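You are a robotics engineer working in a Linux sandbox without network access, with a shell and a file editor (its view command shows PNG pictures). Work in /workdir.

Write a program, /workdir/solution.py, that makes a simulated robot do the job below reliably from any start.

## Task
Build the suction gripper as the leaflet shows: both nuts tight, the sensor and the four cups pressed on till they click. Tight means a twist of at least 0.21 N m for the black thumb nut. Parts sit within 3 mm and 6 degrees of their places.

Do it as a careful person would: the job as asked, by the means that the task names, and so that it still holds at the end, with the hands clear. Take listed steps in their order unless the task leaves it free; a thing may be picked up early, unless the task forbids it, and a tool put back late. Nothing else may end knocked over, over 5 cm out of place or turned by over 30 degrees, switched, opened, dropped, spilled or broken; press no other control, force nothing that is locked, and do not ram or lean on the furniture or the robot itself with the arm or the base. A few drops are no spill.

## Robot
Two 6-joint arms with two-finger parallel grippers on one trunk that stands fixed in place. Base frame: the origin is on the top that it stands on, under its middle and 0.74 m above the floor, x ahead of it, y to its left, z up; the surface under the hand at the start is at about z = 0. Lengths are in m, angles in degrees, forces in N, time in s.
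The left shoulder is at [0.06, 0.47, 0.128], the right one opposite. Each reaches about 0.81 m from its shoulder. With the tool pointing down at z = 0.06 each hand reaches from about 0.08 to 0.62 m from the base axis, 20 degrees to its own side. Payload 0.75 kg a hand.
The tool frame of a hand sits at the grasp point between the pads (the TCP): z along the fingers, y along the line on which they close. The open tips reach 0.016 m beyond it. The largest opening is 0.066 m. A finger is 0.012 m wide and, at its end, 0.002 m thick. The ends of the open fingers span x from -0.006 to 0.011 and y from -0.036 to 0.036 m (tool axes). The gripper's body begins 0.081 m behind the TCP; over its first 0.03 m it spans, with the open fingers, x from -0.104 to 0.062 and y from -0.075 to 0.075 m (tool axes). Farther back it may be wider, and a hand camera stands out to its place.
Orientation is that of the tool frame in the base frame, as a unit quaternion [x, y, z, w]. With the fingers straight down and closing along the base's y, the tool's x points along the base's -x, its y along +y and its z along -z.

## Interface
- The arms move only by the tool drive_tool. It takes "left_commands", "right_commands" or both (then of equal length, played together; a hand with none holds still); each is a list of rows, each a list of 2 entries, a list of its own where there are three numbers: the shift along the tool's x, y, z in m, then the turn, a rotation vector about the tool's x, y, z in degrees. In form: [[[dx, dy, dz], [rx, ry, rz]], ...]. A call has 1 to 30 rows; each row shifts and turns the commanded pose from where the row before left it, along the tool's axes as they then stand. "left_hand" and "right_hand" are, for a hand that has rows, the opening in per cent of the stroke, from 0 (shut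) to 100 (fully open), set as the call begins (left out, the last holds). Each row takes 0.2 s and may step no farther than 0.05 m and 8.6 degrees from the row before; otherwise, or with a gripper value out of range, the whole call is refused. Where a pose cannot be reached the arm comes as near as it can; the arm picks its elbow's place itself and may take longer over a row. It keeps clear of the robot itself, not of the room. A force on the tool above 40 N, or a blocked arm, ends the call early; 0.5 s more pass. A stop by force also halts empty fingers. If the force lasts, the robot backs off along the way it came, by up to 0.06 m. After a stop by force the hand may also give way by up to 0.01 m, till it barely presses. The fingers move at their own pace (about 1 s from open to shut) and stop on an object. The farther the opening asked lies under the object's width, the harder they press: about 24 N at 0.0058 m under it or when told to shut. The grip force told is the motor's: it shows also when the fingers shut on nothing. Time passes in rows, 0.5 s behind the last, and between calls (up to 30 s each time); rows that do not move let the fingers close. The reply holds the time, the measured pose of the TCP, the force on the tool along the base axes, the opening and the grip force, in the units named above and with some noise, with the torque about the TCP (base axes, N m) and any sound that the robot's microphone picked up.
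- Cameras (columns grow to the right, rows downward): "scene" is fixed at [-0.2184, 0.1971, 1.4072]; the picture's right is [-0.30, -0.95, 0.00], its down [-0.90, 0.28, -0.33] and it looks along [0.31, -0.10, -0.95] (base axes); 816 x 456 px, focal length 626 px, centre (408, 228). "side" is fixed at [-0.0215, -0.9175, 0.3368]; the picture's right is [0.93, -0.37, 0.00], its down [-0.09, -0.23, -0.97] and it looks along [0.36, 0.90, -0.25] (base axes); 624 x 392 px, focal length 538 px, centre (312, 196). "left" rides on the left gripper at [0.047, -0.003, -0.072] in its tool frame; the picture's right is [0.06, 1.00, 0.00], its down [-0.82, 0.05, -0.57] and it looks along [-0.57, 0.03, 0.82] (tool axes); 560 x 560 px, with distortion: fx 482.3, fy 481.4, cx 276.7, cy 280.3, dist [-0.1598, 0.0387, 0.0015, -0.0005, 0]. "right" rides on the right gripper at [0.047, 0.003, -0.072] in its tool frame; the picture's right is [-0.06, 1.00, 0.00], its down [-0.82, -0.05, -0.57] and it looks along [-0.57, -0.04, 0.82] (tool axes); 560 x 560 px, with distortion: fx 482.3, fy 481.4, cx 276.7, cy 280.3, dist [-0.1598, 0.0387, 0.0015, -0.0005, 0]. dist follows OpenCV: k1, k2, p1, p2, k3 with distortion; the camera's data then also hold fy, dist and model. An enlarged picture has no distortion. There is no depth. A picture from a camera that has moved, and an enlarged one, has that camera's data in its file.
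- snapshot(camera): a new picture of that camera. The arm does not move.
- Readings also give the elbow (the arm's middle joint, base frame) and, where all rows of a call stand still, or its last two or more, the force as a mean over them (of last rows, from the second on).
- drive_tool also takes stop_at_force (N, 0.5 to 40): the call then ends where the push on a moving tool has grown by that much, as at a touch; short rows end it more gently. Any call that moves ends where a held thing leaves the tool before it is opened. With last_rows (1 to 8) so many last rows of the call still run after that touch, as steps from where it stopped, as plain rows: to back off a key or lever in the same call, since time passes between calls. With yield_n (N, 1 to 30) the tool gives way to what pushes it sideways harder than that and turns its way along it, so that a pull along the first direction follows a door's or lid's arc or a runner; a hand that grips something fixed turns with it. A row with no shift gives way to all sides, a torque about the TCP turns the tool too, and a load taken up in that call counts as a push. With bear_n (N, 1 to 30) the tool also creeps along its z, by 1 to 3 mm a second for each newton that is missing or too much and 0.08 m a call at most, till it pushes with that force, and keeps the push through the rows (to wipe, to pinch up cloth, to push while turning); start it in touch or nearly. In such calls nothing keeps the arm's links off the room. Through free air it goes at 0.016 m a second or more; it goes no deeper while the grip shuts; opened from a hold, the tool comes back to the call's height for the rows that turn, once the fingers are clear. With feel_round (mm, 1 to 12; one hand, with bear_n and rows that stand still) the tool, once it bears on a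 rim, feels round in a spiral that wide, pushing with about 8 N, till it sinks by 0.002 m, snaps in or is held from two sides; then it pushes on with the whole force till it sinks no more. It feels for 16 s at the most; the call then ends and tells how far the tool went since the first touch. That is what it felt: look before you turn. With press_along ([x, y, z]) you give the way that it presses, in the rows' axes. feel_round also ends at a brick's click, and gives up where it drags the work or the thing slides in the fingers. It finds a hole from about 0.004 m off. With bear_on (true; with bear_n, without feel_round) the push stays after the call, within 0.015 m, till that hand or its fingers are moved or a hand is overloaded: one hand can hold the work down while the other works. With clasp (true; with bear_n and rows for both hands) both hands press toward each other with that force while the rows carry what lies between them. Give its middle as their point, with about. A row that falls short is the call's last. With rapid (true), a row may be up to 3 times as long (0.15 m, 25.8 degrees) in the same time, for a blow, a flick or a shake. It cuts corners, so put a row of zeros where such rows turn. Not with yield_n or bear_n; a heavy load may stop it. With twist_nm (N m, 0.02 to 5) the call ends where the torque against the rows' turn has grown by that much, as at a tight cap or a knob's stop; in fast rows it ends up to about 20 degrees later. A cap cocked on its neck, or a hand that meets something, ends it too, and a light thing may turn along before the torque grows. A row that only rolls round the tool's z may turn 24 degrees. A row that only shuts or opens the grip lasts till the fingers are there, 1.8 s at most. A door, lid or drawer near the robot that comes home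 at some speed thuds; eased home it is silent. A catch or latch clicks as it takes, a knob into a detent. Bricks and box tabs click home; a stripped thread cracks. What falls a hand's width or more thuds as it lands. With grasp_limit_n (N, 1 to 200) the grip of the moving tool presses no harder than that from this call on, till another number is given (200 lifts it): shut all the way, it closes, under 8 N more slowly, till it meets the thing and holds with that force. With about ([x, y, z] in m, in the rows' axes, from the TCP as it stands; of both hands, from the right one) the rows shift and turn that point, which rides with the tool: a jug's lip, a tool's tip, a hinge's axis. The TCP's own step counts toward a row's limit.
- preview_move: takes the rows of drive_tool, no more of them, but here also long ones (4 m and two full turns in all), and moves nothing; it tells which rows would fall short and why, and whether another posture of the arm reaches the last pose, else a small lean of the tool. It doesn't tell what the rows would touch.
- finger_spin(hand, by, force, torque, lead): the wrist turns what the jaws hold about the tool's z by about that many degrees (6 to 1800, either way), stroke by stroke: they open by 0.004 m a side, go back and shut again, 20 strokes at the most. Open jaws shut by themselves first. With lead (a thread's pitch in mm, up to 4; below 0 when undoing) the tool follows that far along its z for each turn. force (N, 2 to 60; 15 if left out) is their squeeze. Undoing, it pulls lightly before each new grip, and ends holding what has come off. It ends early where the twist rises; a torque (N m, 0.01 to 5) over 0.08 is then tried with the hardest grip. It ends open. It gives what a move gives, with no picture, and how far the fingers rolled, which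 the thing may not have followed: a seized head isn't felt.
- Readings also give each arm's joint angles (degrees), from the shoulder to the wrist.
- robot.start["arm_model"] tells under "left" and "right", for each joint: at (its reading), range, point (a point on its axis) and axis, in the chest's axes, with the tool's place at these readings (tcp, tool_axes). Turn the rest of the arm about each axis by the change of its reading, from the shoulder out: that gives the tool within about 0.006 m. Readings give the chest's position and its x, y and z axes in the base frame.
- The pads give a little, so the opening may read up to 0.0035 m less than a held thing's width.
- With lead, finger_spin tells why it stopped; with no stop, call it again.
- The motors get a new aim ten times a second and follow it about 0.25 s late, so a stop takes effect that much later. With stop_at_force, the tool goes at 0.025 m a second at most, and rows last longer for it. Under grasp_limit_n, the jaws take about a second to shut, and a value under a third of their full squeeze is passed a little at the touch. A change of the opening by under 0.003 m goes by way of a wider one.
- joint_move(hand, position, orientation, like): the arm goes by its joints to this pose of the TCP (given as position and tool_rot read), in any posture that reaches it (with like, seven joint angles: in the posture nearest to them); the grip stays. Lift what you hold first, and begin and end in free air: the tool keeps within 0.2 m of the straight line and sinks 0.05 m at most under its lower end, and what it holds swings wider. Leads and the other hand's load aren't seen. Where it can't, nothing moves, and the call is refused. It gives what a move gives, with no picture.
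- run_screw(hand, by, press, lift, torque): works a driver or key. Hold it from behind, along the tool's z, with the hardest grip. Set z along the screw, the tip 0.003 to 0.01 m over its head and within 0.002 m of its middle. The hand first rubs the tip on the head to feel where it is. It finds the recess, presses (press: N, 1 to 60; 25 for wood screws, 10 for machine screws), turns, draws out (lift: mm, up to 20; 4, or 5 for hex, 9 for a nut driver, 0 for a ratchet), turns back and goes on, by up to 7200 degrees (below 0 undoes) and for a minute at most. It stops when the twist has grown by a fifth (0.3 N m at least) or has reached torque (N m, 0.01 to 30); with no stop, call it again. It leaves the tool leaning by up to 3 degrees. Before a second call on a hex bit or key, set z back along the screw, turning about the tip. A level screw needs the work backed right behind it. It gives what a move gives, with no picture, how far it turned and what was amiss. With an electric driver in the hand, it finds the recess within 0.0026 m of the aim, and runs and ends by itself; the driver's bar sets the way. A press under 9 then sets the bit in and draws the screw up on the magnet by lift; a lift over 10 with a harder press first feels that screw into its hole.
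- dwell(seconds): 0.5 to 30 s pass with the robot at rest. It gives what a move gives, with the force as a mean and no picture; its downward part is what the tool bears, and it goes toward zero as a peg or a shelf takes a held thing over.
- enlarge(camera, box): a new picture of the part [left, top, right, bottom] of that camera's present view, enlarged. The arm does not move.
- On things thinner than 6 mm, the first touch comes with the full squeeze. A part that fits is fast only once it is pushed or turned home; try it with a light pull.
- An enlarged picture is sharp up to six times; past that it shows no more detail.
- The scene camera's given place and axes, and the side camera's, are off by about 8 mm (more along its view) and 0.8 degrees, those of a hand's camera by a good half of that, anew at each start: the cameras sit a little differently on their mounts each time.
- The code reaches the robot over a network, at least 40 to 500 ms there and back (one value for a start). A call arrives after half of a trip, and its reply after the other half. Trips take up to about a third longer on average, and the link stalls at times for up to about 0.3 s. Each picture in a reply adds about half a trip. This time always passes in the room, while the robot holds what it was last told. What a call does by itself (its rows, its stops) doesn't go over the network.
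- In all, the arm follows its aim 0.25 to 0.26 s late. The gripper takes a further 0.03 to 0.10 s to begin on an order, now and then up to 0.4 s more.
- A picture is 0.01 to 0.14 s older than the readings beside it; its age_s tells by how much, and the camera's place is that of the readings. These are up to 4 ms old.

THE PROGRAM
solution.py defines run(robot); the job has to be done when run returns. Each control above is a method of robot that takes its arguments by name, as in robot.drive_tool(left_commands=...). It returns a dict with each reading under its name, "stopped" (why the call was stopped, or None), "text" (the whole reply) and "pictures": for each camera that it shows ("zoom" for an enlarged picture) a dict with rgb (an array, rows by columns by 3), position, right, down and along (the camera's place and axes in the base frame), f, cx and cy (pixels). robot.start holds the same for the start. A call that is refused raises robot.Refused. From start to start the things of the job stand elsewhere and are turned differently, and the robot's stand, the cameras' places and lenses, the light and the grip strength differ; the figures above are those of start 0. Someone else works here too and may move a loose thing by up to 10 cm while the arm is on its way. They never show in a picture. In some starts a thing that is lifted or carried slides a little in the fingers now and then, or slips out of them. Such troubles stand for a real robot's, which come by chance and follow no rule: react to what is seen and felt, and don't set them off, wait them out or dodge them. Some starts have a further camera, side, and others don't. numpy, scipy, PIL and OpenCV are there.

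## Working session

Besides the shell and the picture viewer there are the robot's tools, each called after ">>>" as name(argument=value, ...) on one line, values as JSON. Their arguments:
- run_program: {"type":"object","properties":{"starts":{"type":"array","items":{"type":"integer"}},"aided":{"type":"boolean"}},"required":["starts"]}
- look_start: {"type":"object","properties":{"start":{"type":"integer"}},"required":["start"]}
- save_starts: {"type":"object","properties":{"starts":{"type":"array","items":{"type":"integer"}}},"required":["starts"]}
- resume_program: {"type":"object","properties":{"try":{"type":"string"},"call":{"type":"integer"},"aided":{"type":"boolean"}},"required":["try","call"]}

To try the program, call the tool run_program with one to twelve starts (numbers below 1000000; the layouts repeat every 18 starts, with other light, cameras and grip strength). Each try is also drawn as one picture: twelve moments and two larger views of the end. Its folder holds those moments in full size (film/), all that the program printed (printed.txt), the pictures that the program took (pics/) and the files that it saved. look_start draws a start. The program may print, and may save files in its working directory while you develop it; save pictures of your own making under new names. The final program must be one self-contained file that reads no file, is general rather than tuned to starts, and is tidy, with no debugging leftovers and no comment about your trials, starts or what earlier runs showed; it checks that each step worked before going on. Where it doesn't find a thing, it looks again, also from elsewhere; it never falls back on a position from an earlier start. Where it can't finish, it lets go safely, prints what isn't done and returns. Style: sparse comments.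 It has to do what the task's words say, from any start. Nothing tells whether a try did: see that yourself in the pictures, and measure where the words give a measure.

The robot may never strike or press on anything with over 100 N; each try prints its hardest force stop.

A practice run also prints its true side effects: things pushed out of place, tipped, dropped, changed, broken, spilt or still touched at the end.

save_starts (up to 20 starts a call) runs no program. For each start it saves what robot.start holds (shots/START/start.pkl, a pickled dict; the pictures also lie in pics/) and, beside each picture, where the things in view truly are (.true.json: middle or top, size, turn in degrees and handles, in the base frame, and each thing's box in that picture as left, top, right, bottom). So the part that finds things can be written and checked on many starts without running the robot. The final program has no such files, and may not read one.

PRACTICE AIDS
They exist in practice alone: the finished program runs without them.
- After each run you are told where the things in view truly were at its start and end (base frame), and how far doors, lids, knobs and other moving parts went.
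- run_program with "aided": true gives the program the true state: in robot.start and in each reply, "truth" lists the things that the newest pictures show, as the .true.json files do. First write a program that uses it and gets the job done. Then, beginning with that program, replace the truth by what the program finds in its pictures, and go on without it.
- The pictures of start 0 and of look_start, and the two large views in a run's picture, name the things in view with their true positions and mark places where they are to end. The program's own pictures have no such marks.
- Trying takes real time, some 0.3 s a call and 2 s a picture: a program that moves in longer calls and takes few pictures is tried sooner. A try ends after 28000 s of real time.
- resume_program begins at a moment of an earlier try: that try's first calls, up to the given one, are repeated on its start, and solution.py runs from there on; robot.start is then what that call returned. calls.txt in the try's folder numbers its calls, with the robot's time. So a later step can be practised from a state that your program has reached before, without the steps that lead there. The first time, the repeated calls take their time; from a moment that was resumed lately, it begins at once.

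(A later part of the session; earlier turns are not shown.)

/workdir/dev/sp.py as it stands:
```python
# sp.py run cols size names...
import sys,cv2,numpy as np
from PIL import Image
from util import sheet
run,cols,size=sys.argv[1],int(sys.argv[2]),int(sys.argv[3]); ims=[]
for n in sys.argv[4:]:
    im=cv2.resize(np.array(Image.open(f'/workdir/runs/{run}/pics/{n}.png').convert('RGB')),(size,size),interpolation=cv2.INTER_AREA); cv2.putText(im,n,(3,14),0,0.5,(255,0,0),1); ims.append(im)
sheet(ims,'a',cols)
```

```bash
cd /workdir; d=$(ls -d runs/033*217*); sed -n 110,185p $d/calls.txt | cut -c1-200; cat dev/p6_plan.py
```

```text
110 340.2 s drive_tool
111 340.5 s snapshot
112 350.7 s drive_tool
113 351.1 s snapshot
114 353.4 s drive_tool
115 355.0 s drive_tool
116 357.3 s drive_tool
117 358.3 s drive_tool
118 359.8 s drive_tool
119 362.9 s drive_tool
120 363.2 s snapshot
121 367.5 s drive_tool
122 368.7 s drive_tool
123 369.8 s drive_tool
124 371.0 s joint_move
125 372.8 s drive_tool
126 373.1 s snapshot
127 375.9 s drive_tool
128 376.2 s snapshot
129 387.8 s drive_tool
130 388.2 s snapshot
131 396.9 s drive_tool
132 397.2 s snapshot
133 399.4 s drive_tool
134 401.3 s drive_tool
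135 402.4 s drive_tool
136 404.6 s drive_tool
137 405.7 s joint_move
138 406.8 s drive_tool
139 407.9 s joint_move
140 408.9 s drive_tool
141 410.1 s joint_move
142 411.1 s drive_tool
143 412.2 s joint_move
144 413.2 s drive_tool
145 414.4 s joint_move
146 417.4 s drive_tool
147 418.7 s drive_tool
148 419.9 s drive_tool
149 423.6 s drive_tool
150 423.9 s snapshot
151 447.1 s drive_tool
152 448.2 s joint_move
153 450.9 s drive_tool
154 451.2 s snapshot
155 481.6 s drive_tool
156 481.9 s snapshot
157 509.5 s drive_tool
158 510.6 s joint_move
159 514.0 s drive_tool
160 514.4 s snapshot
161 522.0 s drive_tool
162 522.4 s snapshot
163 551.5 s drive_tool
164 552.6 s joint_move
165 555.3 s drive_tool
166 555.6 s snapshot
167 587.4 s drive_tool
168 587.8 s snapshot
169 590.2 s drive_tool
170 591.9 s drive_tool
171 592.9 s drive_tool
172 595.2 s drive_tool
173 596.3 s drive_tool
174 597.7 s drive_tool
175 600.8 s drive_tool
176 601.1 s snapshot
177 612.3 s drive_tool
178 614.3 s drive_tool
179 614.7 s snapshot
180 617.3 s drive_tool
181 619.1 s drive_tool
182 620.2 s drive_tool
183 621.3 s drive_tool
184 622.3 s drive_tool
185 623.4 s drive_tool


# ---------------------------------------------------------------- room to move

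FINGER_PLANES = hull_planes(FINGER_HULL * MM).astype(np.float32)
BULK_CORNERS = np.vstack([corners(*box) for box in BULK])
LINK_RADII = np.array([50, 45, 45, 55, 45, 40, 40, 40]) * MM
SIDE_LIMITS = (-0.70, 0.578)
SIGHT = about_y(-22 * DEG) @ Z
Reach = collections.namedtuple("Reach", "cost arm grip spin tool opening way")


def link_balls(q, shoulder):
    upper, fore, _ = links(q, shoulder)
    return np.vstack([apply(upper, [(0, 0, 0.14), (0, 0, 0.21), (0, 0, 0.275)]),
                      apply(fore, np.outer([0, 0.08, 0.16, 0.23, 0.3], Z))])


def strain(arm, q):
    """How awkward a posture is: near a joint's limit or the arm's foot, rolled far, or like one that has failed."""
    limits = np.exp(-np.minimum(q - JOINT_LOW, JOINT_HIGH - q) / (9 * DEG)).sum()
    x, y, z = apply(forward(q, arm.shoulder * Z), -40 * MM * Z)
    foot = np.exp((0.18 - np.linalg.norm([x, y, max(z - 0.03, 0)])) / 0.015)
    failed = sum(np.exp(-np.sum(np.square((q - other) / (28 * DEG)))) for other in arm.shunned)
    return 3 * limits + (q[3] / (70 * DEG)) ** 2 + 2 * foot + 1.5 * failed


class Room:
    """What one arm has to keep clear of, and the postures and paths that do."""

    def __init__(self, arm, points, solids, front):
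        self.arm, self.solids, self.front = arm, solids, front
        self.points = points.astype(np.float32)
        self.tree = spatial.cKDTree(points)

    def gaps(self, q, opening):
        """The room left round the fingers, under them, round the gripper's bulk, and round the links."""
        tool = self.arm.tool(q)
        local = (self.points - tool[:3, 3].astype(np.float32)) @ tool[:3, :3].astype(np.float32)
        local[:, 1] = np.abs(local[:, 1])
        local = local[(local[:, 2] < 0.05) & (local[:, 1] < 0.11) & (np.abs(local[:, 0] + 0.025) < 0.12)]
        near = local[(np.abs(local[:, 0]) < 0.055) & (local[:, 2] > -0.1)] - np.float32(Y * opening / 2)
        fingers = (FINGER_PLANES[:, :3] @ near.T + FINGER_PLANES[:, 3:]).max(0).min(initial=0.03)
        balls = link_balls(q, self.arm.shoulder)
        local = np.vstack([local, apply(inverse(tool), balls[:3])]).T
        outside = np.maximum(np.maximum(BULK[:, 0, :, None] - local, local - BULK[:, 1, :, None]), 0)
        distances = np.sqrt(np.square(outside).sum(1).min(0))
        distances[-3:] -= LINK_RADII[:3]
        tips = apply(tool, np.vstack([finger_points(FINGER_HULL, opening, side) for side in (-1, 1)]))
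        hull = np.vstack([apply(tool, BULK_CORNERS), balls])
        radii = np.r_[np.zeros(len(BULK_CORNERS)), LINK_RADII]
        walls = (np.c_[self.front - hull[:, 0], SIDE_LIMITS[1] - hull[:, 1], hull[:, 1] - SIDE_LIMITS[0]].min(1) - radii).min()
        return np.array([fingers, tips[:, 2].min() + 2.5 * MM, min(distances.min(), hull[:, 2].min()) - 5 * MM,
                         min((self.tree.query(balls)[0] - LINK_RADII).min() - 10 * MM, 3 * walls)])

    def gap_round(self, model, T):
        return self.tree.query(apply(T, model.skin[::2]), distance_upper_bound=0.04)[0].min(initial=0.04)

    def slack(self, q, opening):
        gap = self.gaps(q, opening).min()
        if self.arm.held:
            model, T = self.arm.held.kind.model, self.arm.tool(q) @ self.arm.held.T
            gap = min(gap, self.gap_round(model, T), apply(T, model.skin)[:, 2].min())
        return gap

    def passable(self, path, opening, margin=18 * MM, taper=0.12):
        """Whether a path keeps the margin, which may taper off toward ends that lie close to something."""
        fine = [path[0]]
        for a, b in zip(path, path[1:]):
            fine += list(np.linspace(a, b, self.arm.paces(a, b, 14 * MM, 5 * DEG) + 1)[1:])
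        spots = np.array([forward(q, self.arm.shoulder)[:3, 3] for q in fine])
        run = np.r_[0, np.cumsum(np.linalg.norm(np.diff(spots, axis=0), axis=1))]
        first, last = (self.slack(q, opening) - 2 * MM for q in (path[0], path[-1]))
        needed = np.minimum(margin, np.minimum(first + taper * run, last + taper * (run[-1] - run)))
        order = np.random.default_rng(0).permutation(len(fine))
        return all(self.slack(fine[i], opening) > needed[i] for i in order)

    def raised(self, q, height):
        """The posture with the tool at least that high, drawn in or pushed out as far as it must be."""
        T = self.arm.tool(q)
        if T[2, 3] >= height:
            return q
        out = unit((T[:3, 3] - self.arm.shoulder) * (1, 1, 0))
        for back in (0, 0.03, -0.03, 0.06, 0.1):
            higher = self.arm.joints(shift(*(Z * (height - T[2, 3]) - back * out)) @ T)
            if in_range(higher):
                return higher
        return q

    def route(self, goal, opening):
        start = self.arm.q
        rng = np.random.default_rng(0)
        for a, b in ((0.13, 0.13), (0.17, 0.17), (0.22, 0.22), (0.28, 0.28), (0.34, 0.34), (0, 0.22), (0.22, 0)):
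            via = [self.raised(start, a), self.raised(goal, b)]
            if self.passable([start, *via, goal], opening):
                return [*via, goal]
        for margin, taper in np.repeat([(18 * MM, 0.12), (10 * MM, 0.12), (10 * MM, 0.02)], 120, axis=0):
            first, last = (self.raised(q, rng.uniform(0.05, 0.3)) for q in (start, goal))
            middle = first + (last - first) * rng.uniform(-0.2, 1.2, 6) + rng.normal(size=6) * 12 * DEG
            if in_range(middle) and self.slack(middle, opening) > margin:
                if self.passable([start, first, middle, last, goal], opening, margin, taper):
                    return [first, middle, last, goal]
        raise Trouble("no free way for the %s arm" % self.arm.name)

    def viewpoint(self, point, distance, azimuth=None, tilt=8 * DEG):
        """The cost and posture of the best clear view of a point, or None."""
        azimuth = bearing(point - self.arm.shoulder) if azimuth is None else azimuth
        choices = []
        for swing, tip, scale in itertools.product(np.arange(-180, 180, 20) * DEG, np.array([-30, -15, 0, 15, 30]) * DEG,
                                                   (0.8, 1, 1.25)):
            R = tool_frame(azimuth + swing, tilt + tip)
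            eye = point - scale * distance * R @ SIGHT
            T = pose(R, eye - R @ self.arm.mount[:3, 3])
            q = backward(T, self.arm.shoulder)
            if in_range(q):
                choices.append((strain(self.arm, q) + 0.5 * swing ** 2 + 6 * tip ** 2 + 4 * abs(scale - 1), T, eye))
        around = point + np.vstack([0.02 * circle(6), np.zeros(3)])
        around = around[self.solids.distance(around) > 3 * MM]
        for cost, T, eye in sorted(choices, key=lambda choice: choice[0]):
            q = self.arm.joints(T)
            if in_range(q) and self.slack(q, WIDEST) > 20 * MM and not self.solids.hide(eye, around).any():
                return cost, q
        return None

    def reach(self, kind, T, grip, focus=None):
        """The easiest way to close this grip on a part at T and draw it away, or None.

        With a focus, which the camera should face, it is the way to set the part on a seat at T.
        """
        choices, seated = [], focus is not None
        for spin in kind.spins:
            tool = T @ spin @ inverse(grip.G)
            if tool[2, 2] < -0.3 and abs(tool[2, 1]) < 0.2:
                q = backward(tool, self.arm.shoulder)
                if in_range(q):
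                    away = max(0, 0.2 - tool[:2, :3] @ SIGHT @ unit(focus[:2] - T[:2, 3])) if seated else 0
                    blind = max(1.5 * away, 13 * (away - 0.4))
                    choices.append((strain(self.arm, q) + 10 * tool[2, 1] ** 2 + blind, spin, tool))
        best = None
        for cost, spin, tool in sorted(choices, key=lambda choice: choice[0]):
            if best and cost > best.cost - 0.1:
                break
            q = self.arm.joints(tool)
            for spare in (16 * MM, 10 * MM) if in_range(q) else ():
                gaps = self.gaps(q, grip.width + spare)
                if gaps.min() < (-1 * MM if seated else 0):
                    continue
                total = cost + (2 * np.exp(-gaps / (3 * MM)) * (0.3 if seated else 1, 0.3, 1, 1)).sum() + 0.3 * (spare < 12 * MM)
                if best and total > best.cost:
                    continue
                way = self.way_out(kind, T, tool, grip.width + spare, gaps.min(), seated)
                if way is not None:
                    best = Reach(total + 1 - way[2], self.arm, grip, spin, tool, grip.width + spare, way)
        return best

    def way_out(self, kind, T, tool, opening, gap, seated):
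        """A straight stretch along which the hand and the part are free."""
        lengths = np.array([10, 22, 40]) * MM + (kind.travel - 15 * MM) * seated * np.array([0, 0.5, 1]) + 10 * MM * seated * Z
        ways = [Z] if seated else [Z, -tool[:3, 2], unit(unit(-tool[:3, 2] * (1, 1, 0)) + 0.05 * Z)]
        touch = 0 if seated else min(self.gap_round(kind.model, T), 4 * MM) - 0.7 * MM
        for way in ways:
            for length in lengths:
                lift = shift(*way * length)
                q = self.arm.joints(lift @ tool)
                if not in_range(q) or self.gaps(q, opening).min() < min(gap, 3 * MM) - 1 * MM:
                    break
                if not seated and self.gap_round(kind.model, lift @ T) < touch:
                    break
            else:
                return way
        return None
```

```bash
cd /workdir; sed -n 375,425p runs/033_start221/calls.txt | tr '\n' ';'; ls runs/033_start221/pics | grep png | awk -F_ '$1>=355 && $1<=430' | tr '\n' ' '; cd dev; python3 sp.py 033_start221 4 380 361_left 364_left 371_left 377_left 384_left 389_left 394_left 2>&1 | tail -3; cat d_drop.py d_setup.py
```

```text
    fp = builtins.open(filename, "rb")
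FileNotFoundError: [Errno 2] No such file or directory: '/workdir/runs/033_start221/pics/364_left.png'

_grasp=Job.grasp
def grasp(s,part,reach):
    ok=_grasp(s,part,reach)
    rng=D.setdefault('rng',np.random.default_rng(int(abs(s.robot.start['left_position'][0]*1e4+s.robot.start['right_position'][1]*1e5))))
    done=D.setdefault('drops',[])
    if ok and part.kind not in done and rng.random()<{'cross arm':0.8,'sensor':0.6,'thumb nut':0.4}.get(part.kind.name,0.3):
        done.append(part.kind); arm=reach.arm; h=rng.uniform(0,0.07)
        T=nudge(arm.tool(),np.r_[rng.normal(size=2)*0.006,h,rng.normal(size=3)*5*DEG])
        try: arm.line(T,0.01)
        except Trouble: pass
        say('DROP',part.kind.name,round(h*1e3+40),arm.tool()[:3,3]/MM); D['stats']['DROP']+=1
        arm.rest(2,opening=min(WIDEST,arm.opening+0.012)); arm.rest(4,opening=0)
        s.check_hold(arm,arm.view())
    return ok
Job.grasp=grasp

def _build(s):
    s.set_up()
    tr={t['name']:t for v in D['views'] for t in v['truth']}; tr.update({t['name']:t for t in D['robot'].start.get('truth',[])})
    out=f"t{D['clock']:.0f} cam {np.round(D['robot'].start['pictures']['scene']['position'],2)}"
    for n,T in (('gripper body',s.body()),('leaflet',s.leaflet)):
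        if n in tr: out+=f" {n[-4:]} {((T[:2,3]-tr[n]['centre'][:2])/MM).round()}"
    print(out); say(out)
Job.build=_build; Job.finish=lambda s:0
_scan=scan
def scan(views,model,*a):
    f=_scan(views,model,*a)
    if model is BODY:
        say('scan',[(round(sc,2),T[:2,3]/MM) for sc,T in f[:1]]); D['scans']=D.get('scans',0)+1
        k=int(abs(D['robot'].start['left_position'][0]*1e4+D['robot'].start['right_position'][1]*1e5))%3
        if D['scans']<=k: print('forced'); return [(0,shift(0.05,0.09,0)@f[0][1]@pose(about_z(1.0)))]
    else: say('leaflet',round(f[0][0],2),f[0][1][:2,3]/MM,'alt',max(_scan(views,LEAFLET,(0.38,0.72),ys,np.arange(-4,5,4)*DEG,4*MM)[0][0] for ys in((-0.4,f[0][1][1,3]-0.04),(f[0][1][1,3]+0.04,0.4))))
    return f
```

```bash
cd /workdir/dev; python3 sp.py 033_start221 4 380 377_left 381_left 384_left 389_left 394_left 401_left 403_left 405_left; ls ../runs/033_start221/pics | grep png | wc -l;  grep -c snapshot ../runs/033_start221/calls.txt; python3 - <<'E'
import glob,json
L=[l.split() for l in open('/workdir/runs/033_start221/calls.txt') if 'snapshot' in l]
P=sorted([f.split('/')[-1] for f in glob.glob('/workdir/runs/033_start221/pics/*.png') if '/000_' not in f],key=lambda s:int(s.split('_')[0]))
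print([(l[0],p[:-4]) for l,p in zip(L,P) if 320<int(l[0])<385])
L=[l.split() for l in open('/workdir/runs/033_start217/calls.txt') if 'snapshot' in l]
P=sorted([f.split('/')[-1] for f in glob.glob('/workdir/runs/033_start217/pics/*.png') if '/000_' not in f],key=lambda s:int(s.split('_')[0]))
print([(l[0],p[:-4]) for l,p in zip(L,P) if 100<int(l[0])<200])
E
```

```text
157
153
[('326', '368_left'), ('328', '370_left'), ('335', '377_left'), ('338', '381_left'), ('341', '384_left'), ('346', '389_left'), ('351', '394_left'), ('357', '401_left'), ('359', '403_left'), ('361', '405_left'), ('364', '408_left'), ('367', '411_left'), ('371', '415_left'), ('373', '417_left'), ('375', '420_left'), ('378', '423_left'), ('382', '427_right'), ('384', '429_right')]
[('111', '138_right'), ('113', '140_right'), ('120', '148_right'), ('126', '154_right'), ('128', '156_right'), ('130', '159_right'), ('132', '161_right'), ('150', '180_right'), ('154', '185_left'), ('156', '188_left'), ('160', '193_right'), ('162', '195_right'), ('166', '200_left'), ('168', '203_left'), ('176', '211_left'), ('179', '214_left'), ('195', '231_right'), ('197', '234_right')]
```

View /workdir/pics/a.png

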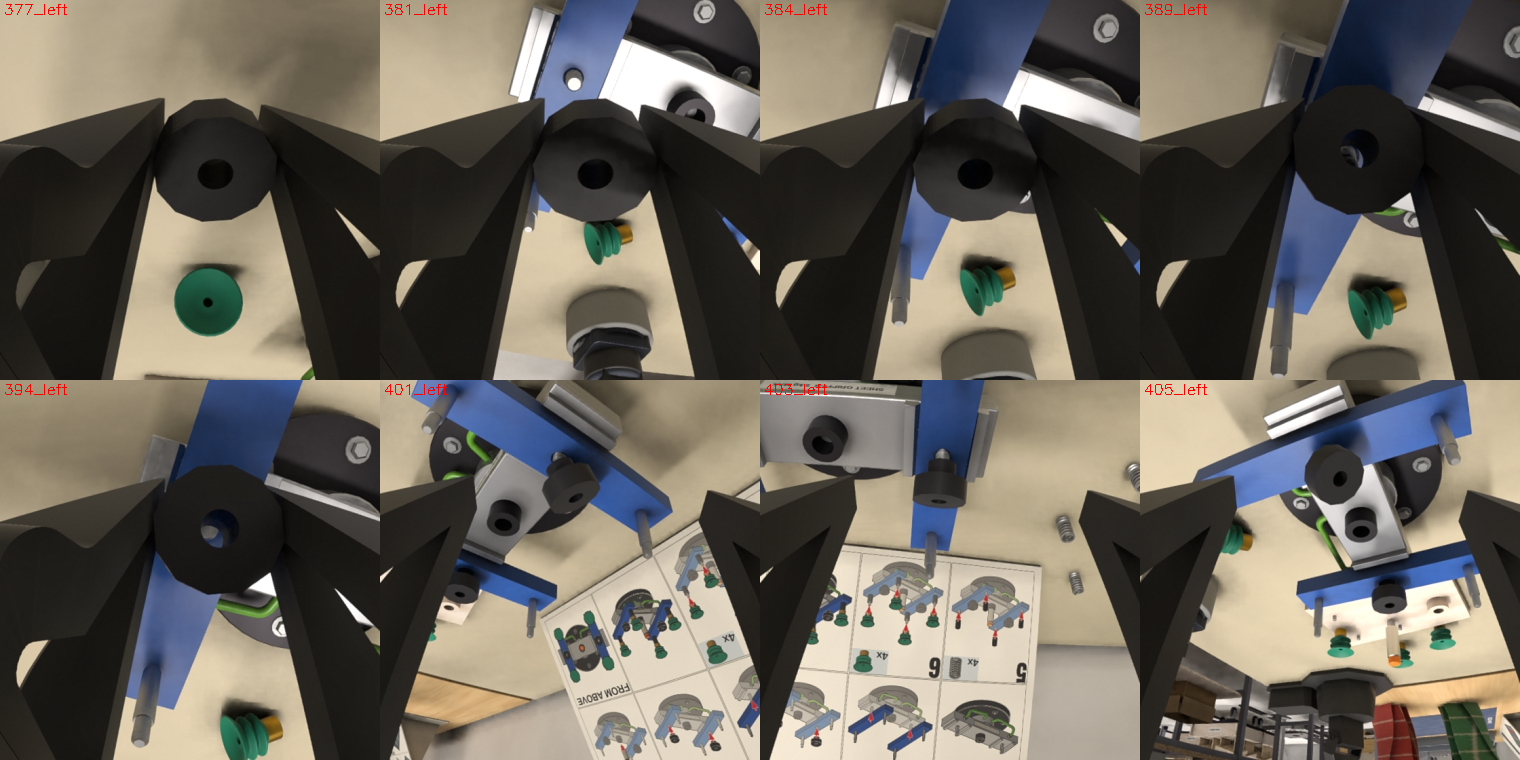

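```bash
cd /workdir/dev; python3 sp.py 033_start217 4 380 148_right 154_right 159_right 161_right 180_right 188_left 203_left 211_left; cat p3_vision.py; cat ed.py
```

```text
# ---------------------------------------------------------------- pictures

def grown(mask, radius):
    return cv2.dilate(mask.astype(np.uint8), cv2.getStructuringElement(cv2.MORPH_ELLIPSE, (2 * radius + 1,) * 2)) > 0


def doubled(normals):
    nx, ny = normals.T
    return np.c_[nx * nx - ny * ny, 2 * nx * ny]


class View:
    """One picture, with the means to match model edges in it."""

    def __init__(self, picture):
        self.rgb = picture["rgb"]
        self.size = np.array(self.rgb.shape[1::-1])
        self.K = np.array([[picture["f"], 0, picture["cx"] - 0.5],
                           [0, picture.get("fy", picture["f"]), picture["cy"] - 0.5], [0, 0, 1]])
        if "dist" in picture:
            maps = cv2.initUndistortRectifyMap(self.K, np.array(picture["dist"], float), None, self.K,
                                               self.rgb.shape[1::-1], cv2.CV_32FC1)
            self.rgb = cv2.remap(self.rgb, *maps, cv2.INTER_CUBIC, borderMode=cv2.BORDER_REPLICATE)
        u, _, v = np.linalg.svd(np.c_[picture["right"], picture["down"], picture["along"]])
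        self.camera = pose(u @ v, picture["position"])
        self.free = np.ones(self.rgb.shape[:2], bool)

    @functools.lru_cache(maxsize=1)
    def gradients(self):
        lab = cv2.GaussianBlur(cv2.cvtColor(self.rgb.astype(np.float32) / 255, cv2.COLOR_RGB2Lab), (0, 0), 0.8)
        return cv2.Sobel(lab, cv2.CV_32F, 1, 0, scale=1 / 8), cv2.Sobel(lab, cv2.CV_32F, 0, 1, scale=1 / 8)

    def project(self, points):
        """Pixels of points given in the camera's frame."""
        return points[:, :2] / np.maximum(points[:, 2:], MM) * self.K.diagonal()[:2] + self.K[:2, 2]

    def pixels(self, points):
        return self.project(apply(inverse(self.camera), np.atleast_2d(points)))

    def on_level(self, pixels, height):
        pixels = np.atleast_2d(pixels)
        rays = np.c_[pixels, np.ones(len(pixels))] @ (self.camera[:3, :3] @ np.linalg.inv(self.K)).T
        return self.camera[:3, 3] + rays * (height - self.camera[2, 3]) / np.minimum(rays[:, 2:], -0.05)

    def shadow(self, points):
        """The pixels that the hull of points in the camera's frame covers."""
        mask = np.zeros(self.free.shape, np.uint8)
        points = points[points[:, 2] > 0.005]
        if len(points):
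            hull = cv2.convexHull(self.project(points).round().astype(np.int32))
            cv2.fillConvexPoly(mask, hull, 1)
        return mask > 0

    def ignore(self, mask):
        self.free[:] = np.logical_not(mask)
        self.field.cache_clear()

    def shows(self, pixels, margin=3):
        inside = ((pixels > margin) & (pixels < self.size - 1 - margin)).all(1)
        u, v = np.where(inside[:, None], pixels, 0).round().astype(int).T
        return inside & self.free[v, u]

    def visible(self, model, T, blockers=None):
        """Points and tangents of the model's edges that show when it is at T in the camera's frame."""
        eye = inverse(T)[:3, 3]
        points, tangents = model.outline(eye)
        seen = apply(T, points)
        keep = self.shows(self.project(seen)) & (seen[:, 2] > 0.01)
        keep[keep] = ~model.solids.hide(eye, points[keep])
        if blockers:
            keep[keep] = ~blockers.hide(np.zeros(3), seen[keep])
        return points[keep], tangents[keep]

    def normals(self, T, points, tangents):
        pixels = self.project(apply(T, points))
        along = unit(self.project(apply(T, points + 1e-4 * tangents)) - pixels)
        return pixels, along[:, ::-1] * (1, -1)

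    def edges_near(self, pixels, normals, reach):
        """Offsets and strengths of the edges that cross each normal."""
        steps = np.arange(-reach - 1, reach + 1.5)
        u, v = np.moveaxis(pixels[:, None] + normals[:, None] * steps[:, None], 2, 0).astype(np.float32)
        gx, gy = (cv2.remap(g, u, v, cv2.INTER_LINEAR) for g in self.gradients())
        nx, ny = normals.T[:, :, None, None].astype(np.float32)
        across = np.sqrt(np.square(gx * nx + gy * ny).sum(2))
        along = np.sqrt(np.square(gx * ny - gy * nx).sum(2))[:, 1:-1]
        before, here, after = across[:, :-2], across[:, 1:-1], across[:, 2:]
        peak = (here >= before) & (here > after) & (here > 0.7) & (along < 0.6 * here)
        offsets = steps[1:-1] + 0.5 * (before - after) / np.minimum(before - 2 * here + after, -1e-6)
        return np.where(peak, offsets, 0), np.where(peak, here / (here + 2.5), 0)

    @functools.lru_cache(maxsize=3)
    def field(self, blur):
        """The direction of the edges near each pixel, as the cosine and sine of twice its angle."""
        gx, gy = self.gradients()
        xx, yy, xy = (gx ** 2).sum(2), (gy ** 2).sum(2), (gx * gy).sum(2)
        field = np.dstack([xx - yy, 2 * xy]) * (self.free / (xx + yy + 6))[..., None].astype(np.float32)
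        return cv2.GaussianBlur(field, (0, 0), blur)

    def stripes(self, points):
        """How strongly the picture is striped across a line of points in the camera's frame."""
        pixels = self.project(points)
        u, v = pixels[self.shows(pixels)].round().astype(int).T
        return (self.field(2)[v, u] @ doubled(unit(pixels[-1:] - pixels[:1]))[0]).sum() / len(points)

    def shift_scores(self, pixels, normals, step, reach):
        """How well the edges agree with the picture for every shift, in steps of so many pixels."""
        field = np.ascontiguousarray(self.field(0.7 * step)[::step, ::step])
        cells = (pixels / step).round().astype(int)
        lo, r = cells.min(0), int(np.ceil(reach / step))
        template = np.zeros((*(cells.max(0) - lo + 1)[::-1], 2), np.float32)
        np.add.at(template, tuple((cells - lo).T[::-1]), doubled(normals))
        move = np.float32([[1, 0, r - lo[0]], [0, 1, r - lo[1]]])
        window = cv2.warpAffine(field, move, tuple(int(n) + 2 * r for n in template.shape[1::-1]),
                                flags=cv2.INTER_NEAREST)
        return cv2.matchTemplate(window, template, cv2.TM_CCORR) / len(pixels)


class Match:
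    """A model fitted to a picture: its pose in the camera's frame and how well the edges bear it out."""

    def __init__(self, T, x, information, support, count):
        self.T, self.x, self.information, self.support, self.count = T, x, information, support, count

    @property
    def score(self):
        return self.support - 0.004 * (self.x @ self.x)


def slopes(view, T, modes, points):
    """Pixel motion of the points for a unit of each mode, a nudge in the camera's frame."""
    seen = apply(T, points)
    base = view.project(seen)
    return np.stack([view.project(seen + 1e-3 * (m[:3] + np.cross(m[3:], seen - T[:3, 3]))) - base
                     for m in modes.T], 2) * 1e3


def refine(view, edges, T, modes, x, widths):
    """Pulls the edge points onto the picture's edges within ever narrower widths."""
    prior = np.eye(len(x))
    for width in widths:
        now = nudge(T, modes @ x)
        pixels, normals = view.normals(now, *edges)
        J = np.einsum("nik,ni->nk", slopes(view, now, modes, edges[0]), normals)
        offsets, strengths = view.edges_near(pixels, normals, int(2.5 * width + 1.5))
        change = np.zeros(len(x))
        for _ in range(4):
            miss = offsets - (J @ change)[:, None]
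            likely = strengths * np.exp(-0.5 * (miss / width) ** 2)
            share = likely / (likely.sum(1, keepdims=True) + 0.15) / (width ** 2 + 3)
            information = J.T @ (J * share.sum(1, keepdims=True))
            change += np.linalg.solve(information + prior, J.T @ (share * miss).sum(1) - x - change)
        x = x + change
    return Match(nudge(T, modes @ x), x, information, likely.max(1).mean(), len(pixels))


def locate(view, model, T, modes, blockers=None):
    """Finds the model near the pose T; each column of modes is one standard deviation of that pose."""
    edges = view.visible(model, T, blockers)
    count = modes.shape[1]
    if len(edges[0]) < 12:
        return Match(T, np.zeros(count), np.zeros((count, count)), 0.0, 0)
    J = slopes(view, T, modes, edges[0])
    slide = J.mean(0)
    spread = slide @ slide.T + np.eye(2)
    bend = (J - slide).reshape(-1, count) / np.sqrt(len(J))
    to_modes = np.linalg.solve(slide.T @ slide + 4 * bend.T @ bend + np.eye(count), slide.T)
    bends = np.linalg.svd(bend, compute_uv=False)
    step = 2 if bends[0] < 4 else 3
    reach = min(3 * np.sqrt(np.linalg.eigvalsh(spread)[1]) + step, 150)
    rng = np.random.default_rng(0)
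    guesses = []
    for trial in range(int(min(np.prod(1 + bends / 2.5), 40))):
        x = rng.normal(size=count) * (trial > 0)
        x -= to_modes @ slide @ x
        scores = view.shift_scores(*view.normals(nudge(T, modes @ x), *edges), step, reach)
        moves = (np.indices(scores.shape)[::-1].reshape(2, -1).T - len(scores) // 2) * step
        scores = scores.ravel() - 0.004 * (moves @ np.linalg.inv(spread) * moves).sum(1)
        for _ in range(2):
            best = scores.argmax()
            guesses.append((scores[best], x + to_modes @ moves[best]))
            scores[np.abs(moves - moves[best]).max(1) < 2.5 * step] = -1
    guesses.sort(key=lambda guess: -guess[0])
    few = tuple(e[::1 + len(e) // 350] for e in edges)
    match = max((refine(view, few, T, modes, x, (3, 2, 1.3)) for _, x in guesses[:5]), key=lambda m: m.score)
    for scale in (5, 3):
        # Leave a wrong local fit along the directions that the picture pins least.
        values, vectors = np.linalg.eigh(match.information + np.eye(count))
        kicks = [side * vectors[:, k] * min(3 * scale / np.sqrt(values[k]), 1.5)
                 for k in range(min(count, 3)) for side in (-1, 1)]
        match = max([match] + [refine(view, few, T, modes, match.x + kick, (2, 1.3)) for kick in kicks],
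                    key=lambda m: m.score)
    edges = view.visible(model, match.T, blockers)
    if len(edges[0]) < 12:
        return Match(T, np.zeros(count), np.zeros((count, count)), 0.0, 0)
    return refine(view, edges, T, modes, match.x, (1.5, 1.0))


def scan(views, model, xs, ys, yaws, step):
    """Tries a model at every place and turn of a grid on the table; gives scores and poses, the best first."""
    shape = (int(np.ptp(xs) / step) + 1, int(np.ptp(ys) / step) + 1)
    middle = np.array([np.mean(xs), np.mean(ys), 0])
    eye = np.mean([view.camera[:3, 3] for view in views], 0) - middle + Z
    layers = [np.dstack([v.field(0.5 * step * v.K[0, 0] / v.camera[2, 3]), v.free.astype(np.float32)]) for v in views]
    found = []
    for yaw in yaws:
        R = about_z(yaw)
        keep = np.flatnonzero(~model.solids.hide(eye @ R, model.points))
        keep = keep[::1 + len(keep) // (250 if len(views) == 1 else 70)]
        points, tangents = model.points[keep] @ R.T, model.tangents[keep] @ R.T
        total = np.zeros((len(points), *shape[::-1], 2), np.float32)
        for view, layer in zip(views, layers):
            to_camera = inverse(view.camera)
            normals = doubled(view.normals(to_camera, points * Z + view.on_level(view.size * (0.5, 0.35), 0), tangents)[1])
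            for point, normal, sums in zip(points, normals, total):
                H = view.K @ np.c_[to_camera[:3, :2] * step, apply(to_camera, point + (xs[0], ys[0], 0))]
                seen = cv2.warpPerspective(layer, H, shape, flags=cv2.INTER_NEAREST | cv2.WARP_INVERSE_MAP)
                sums += cv2.transform(seen, np.array([[*normal, 0], [0, 0, 1]]))
        scores = (total[..., 0] / np.maximum(total[..., 1], 1)).mean(0)
        row, column = np.unravel_index(scores.argmax(), scores.shape)
        found.append((scores.max(), pose(R, (xs[0] + column * step, ys[0] + row * step, 0))))
    return sorted(found, key=lambda entry: -entry[0])
def sub(f,a,b,n=1):
    s=open('/workdir/dev/'+f).read()
    assert s.count(a)>=1,('missing',f,a[:70])
    assert n==0 or s.count(a)==n,('count',s.count(a),f,a[:70])
    open('/workdir/dev/'+f,'w').write(s.replace(a,b))
def between(f,a,b,new):
    s=open('/workdir/dev/'+f).read(); assert s.count(a)==1,('count',s.count(a),a); i=s.index(a); j=s.index(b,i+len(a)) if b else len(s)
    open('/workdir/dev/'+f,'w').write(s[:i]+new+s[j:])
```

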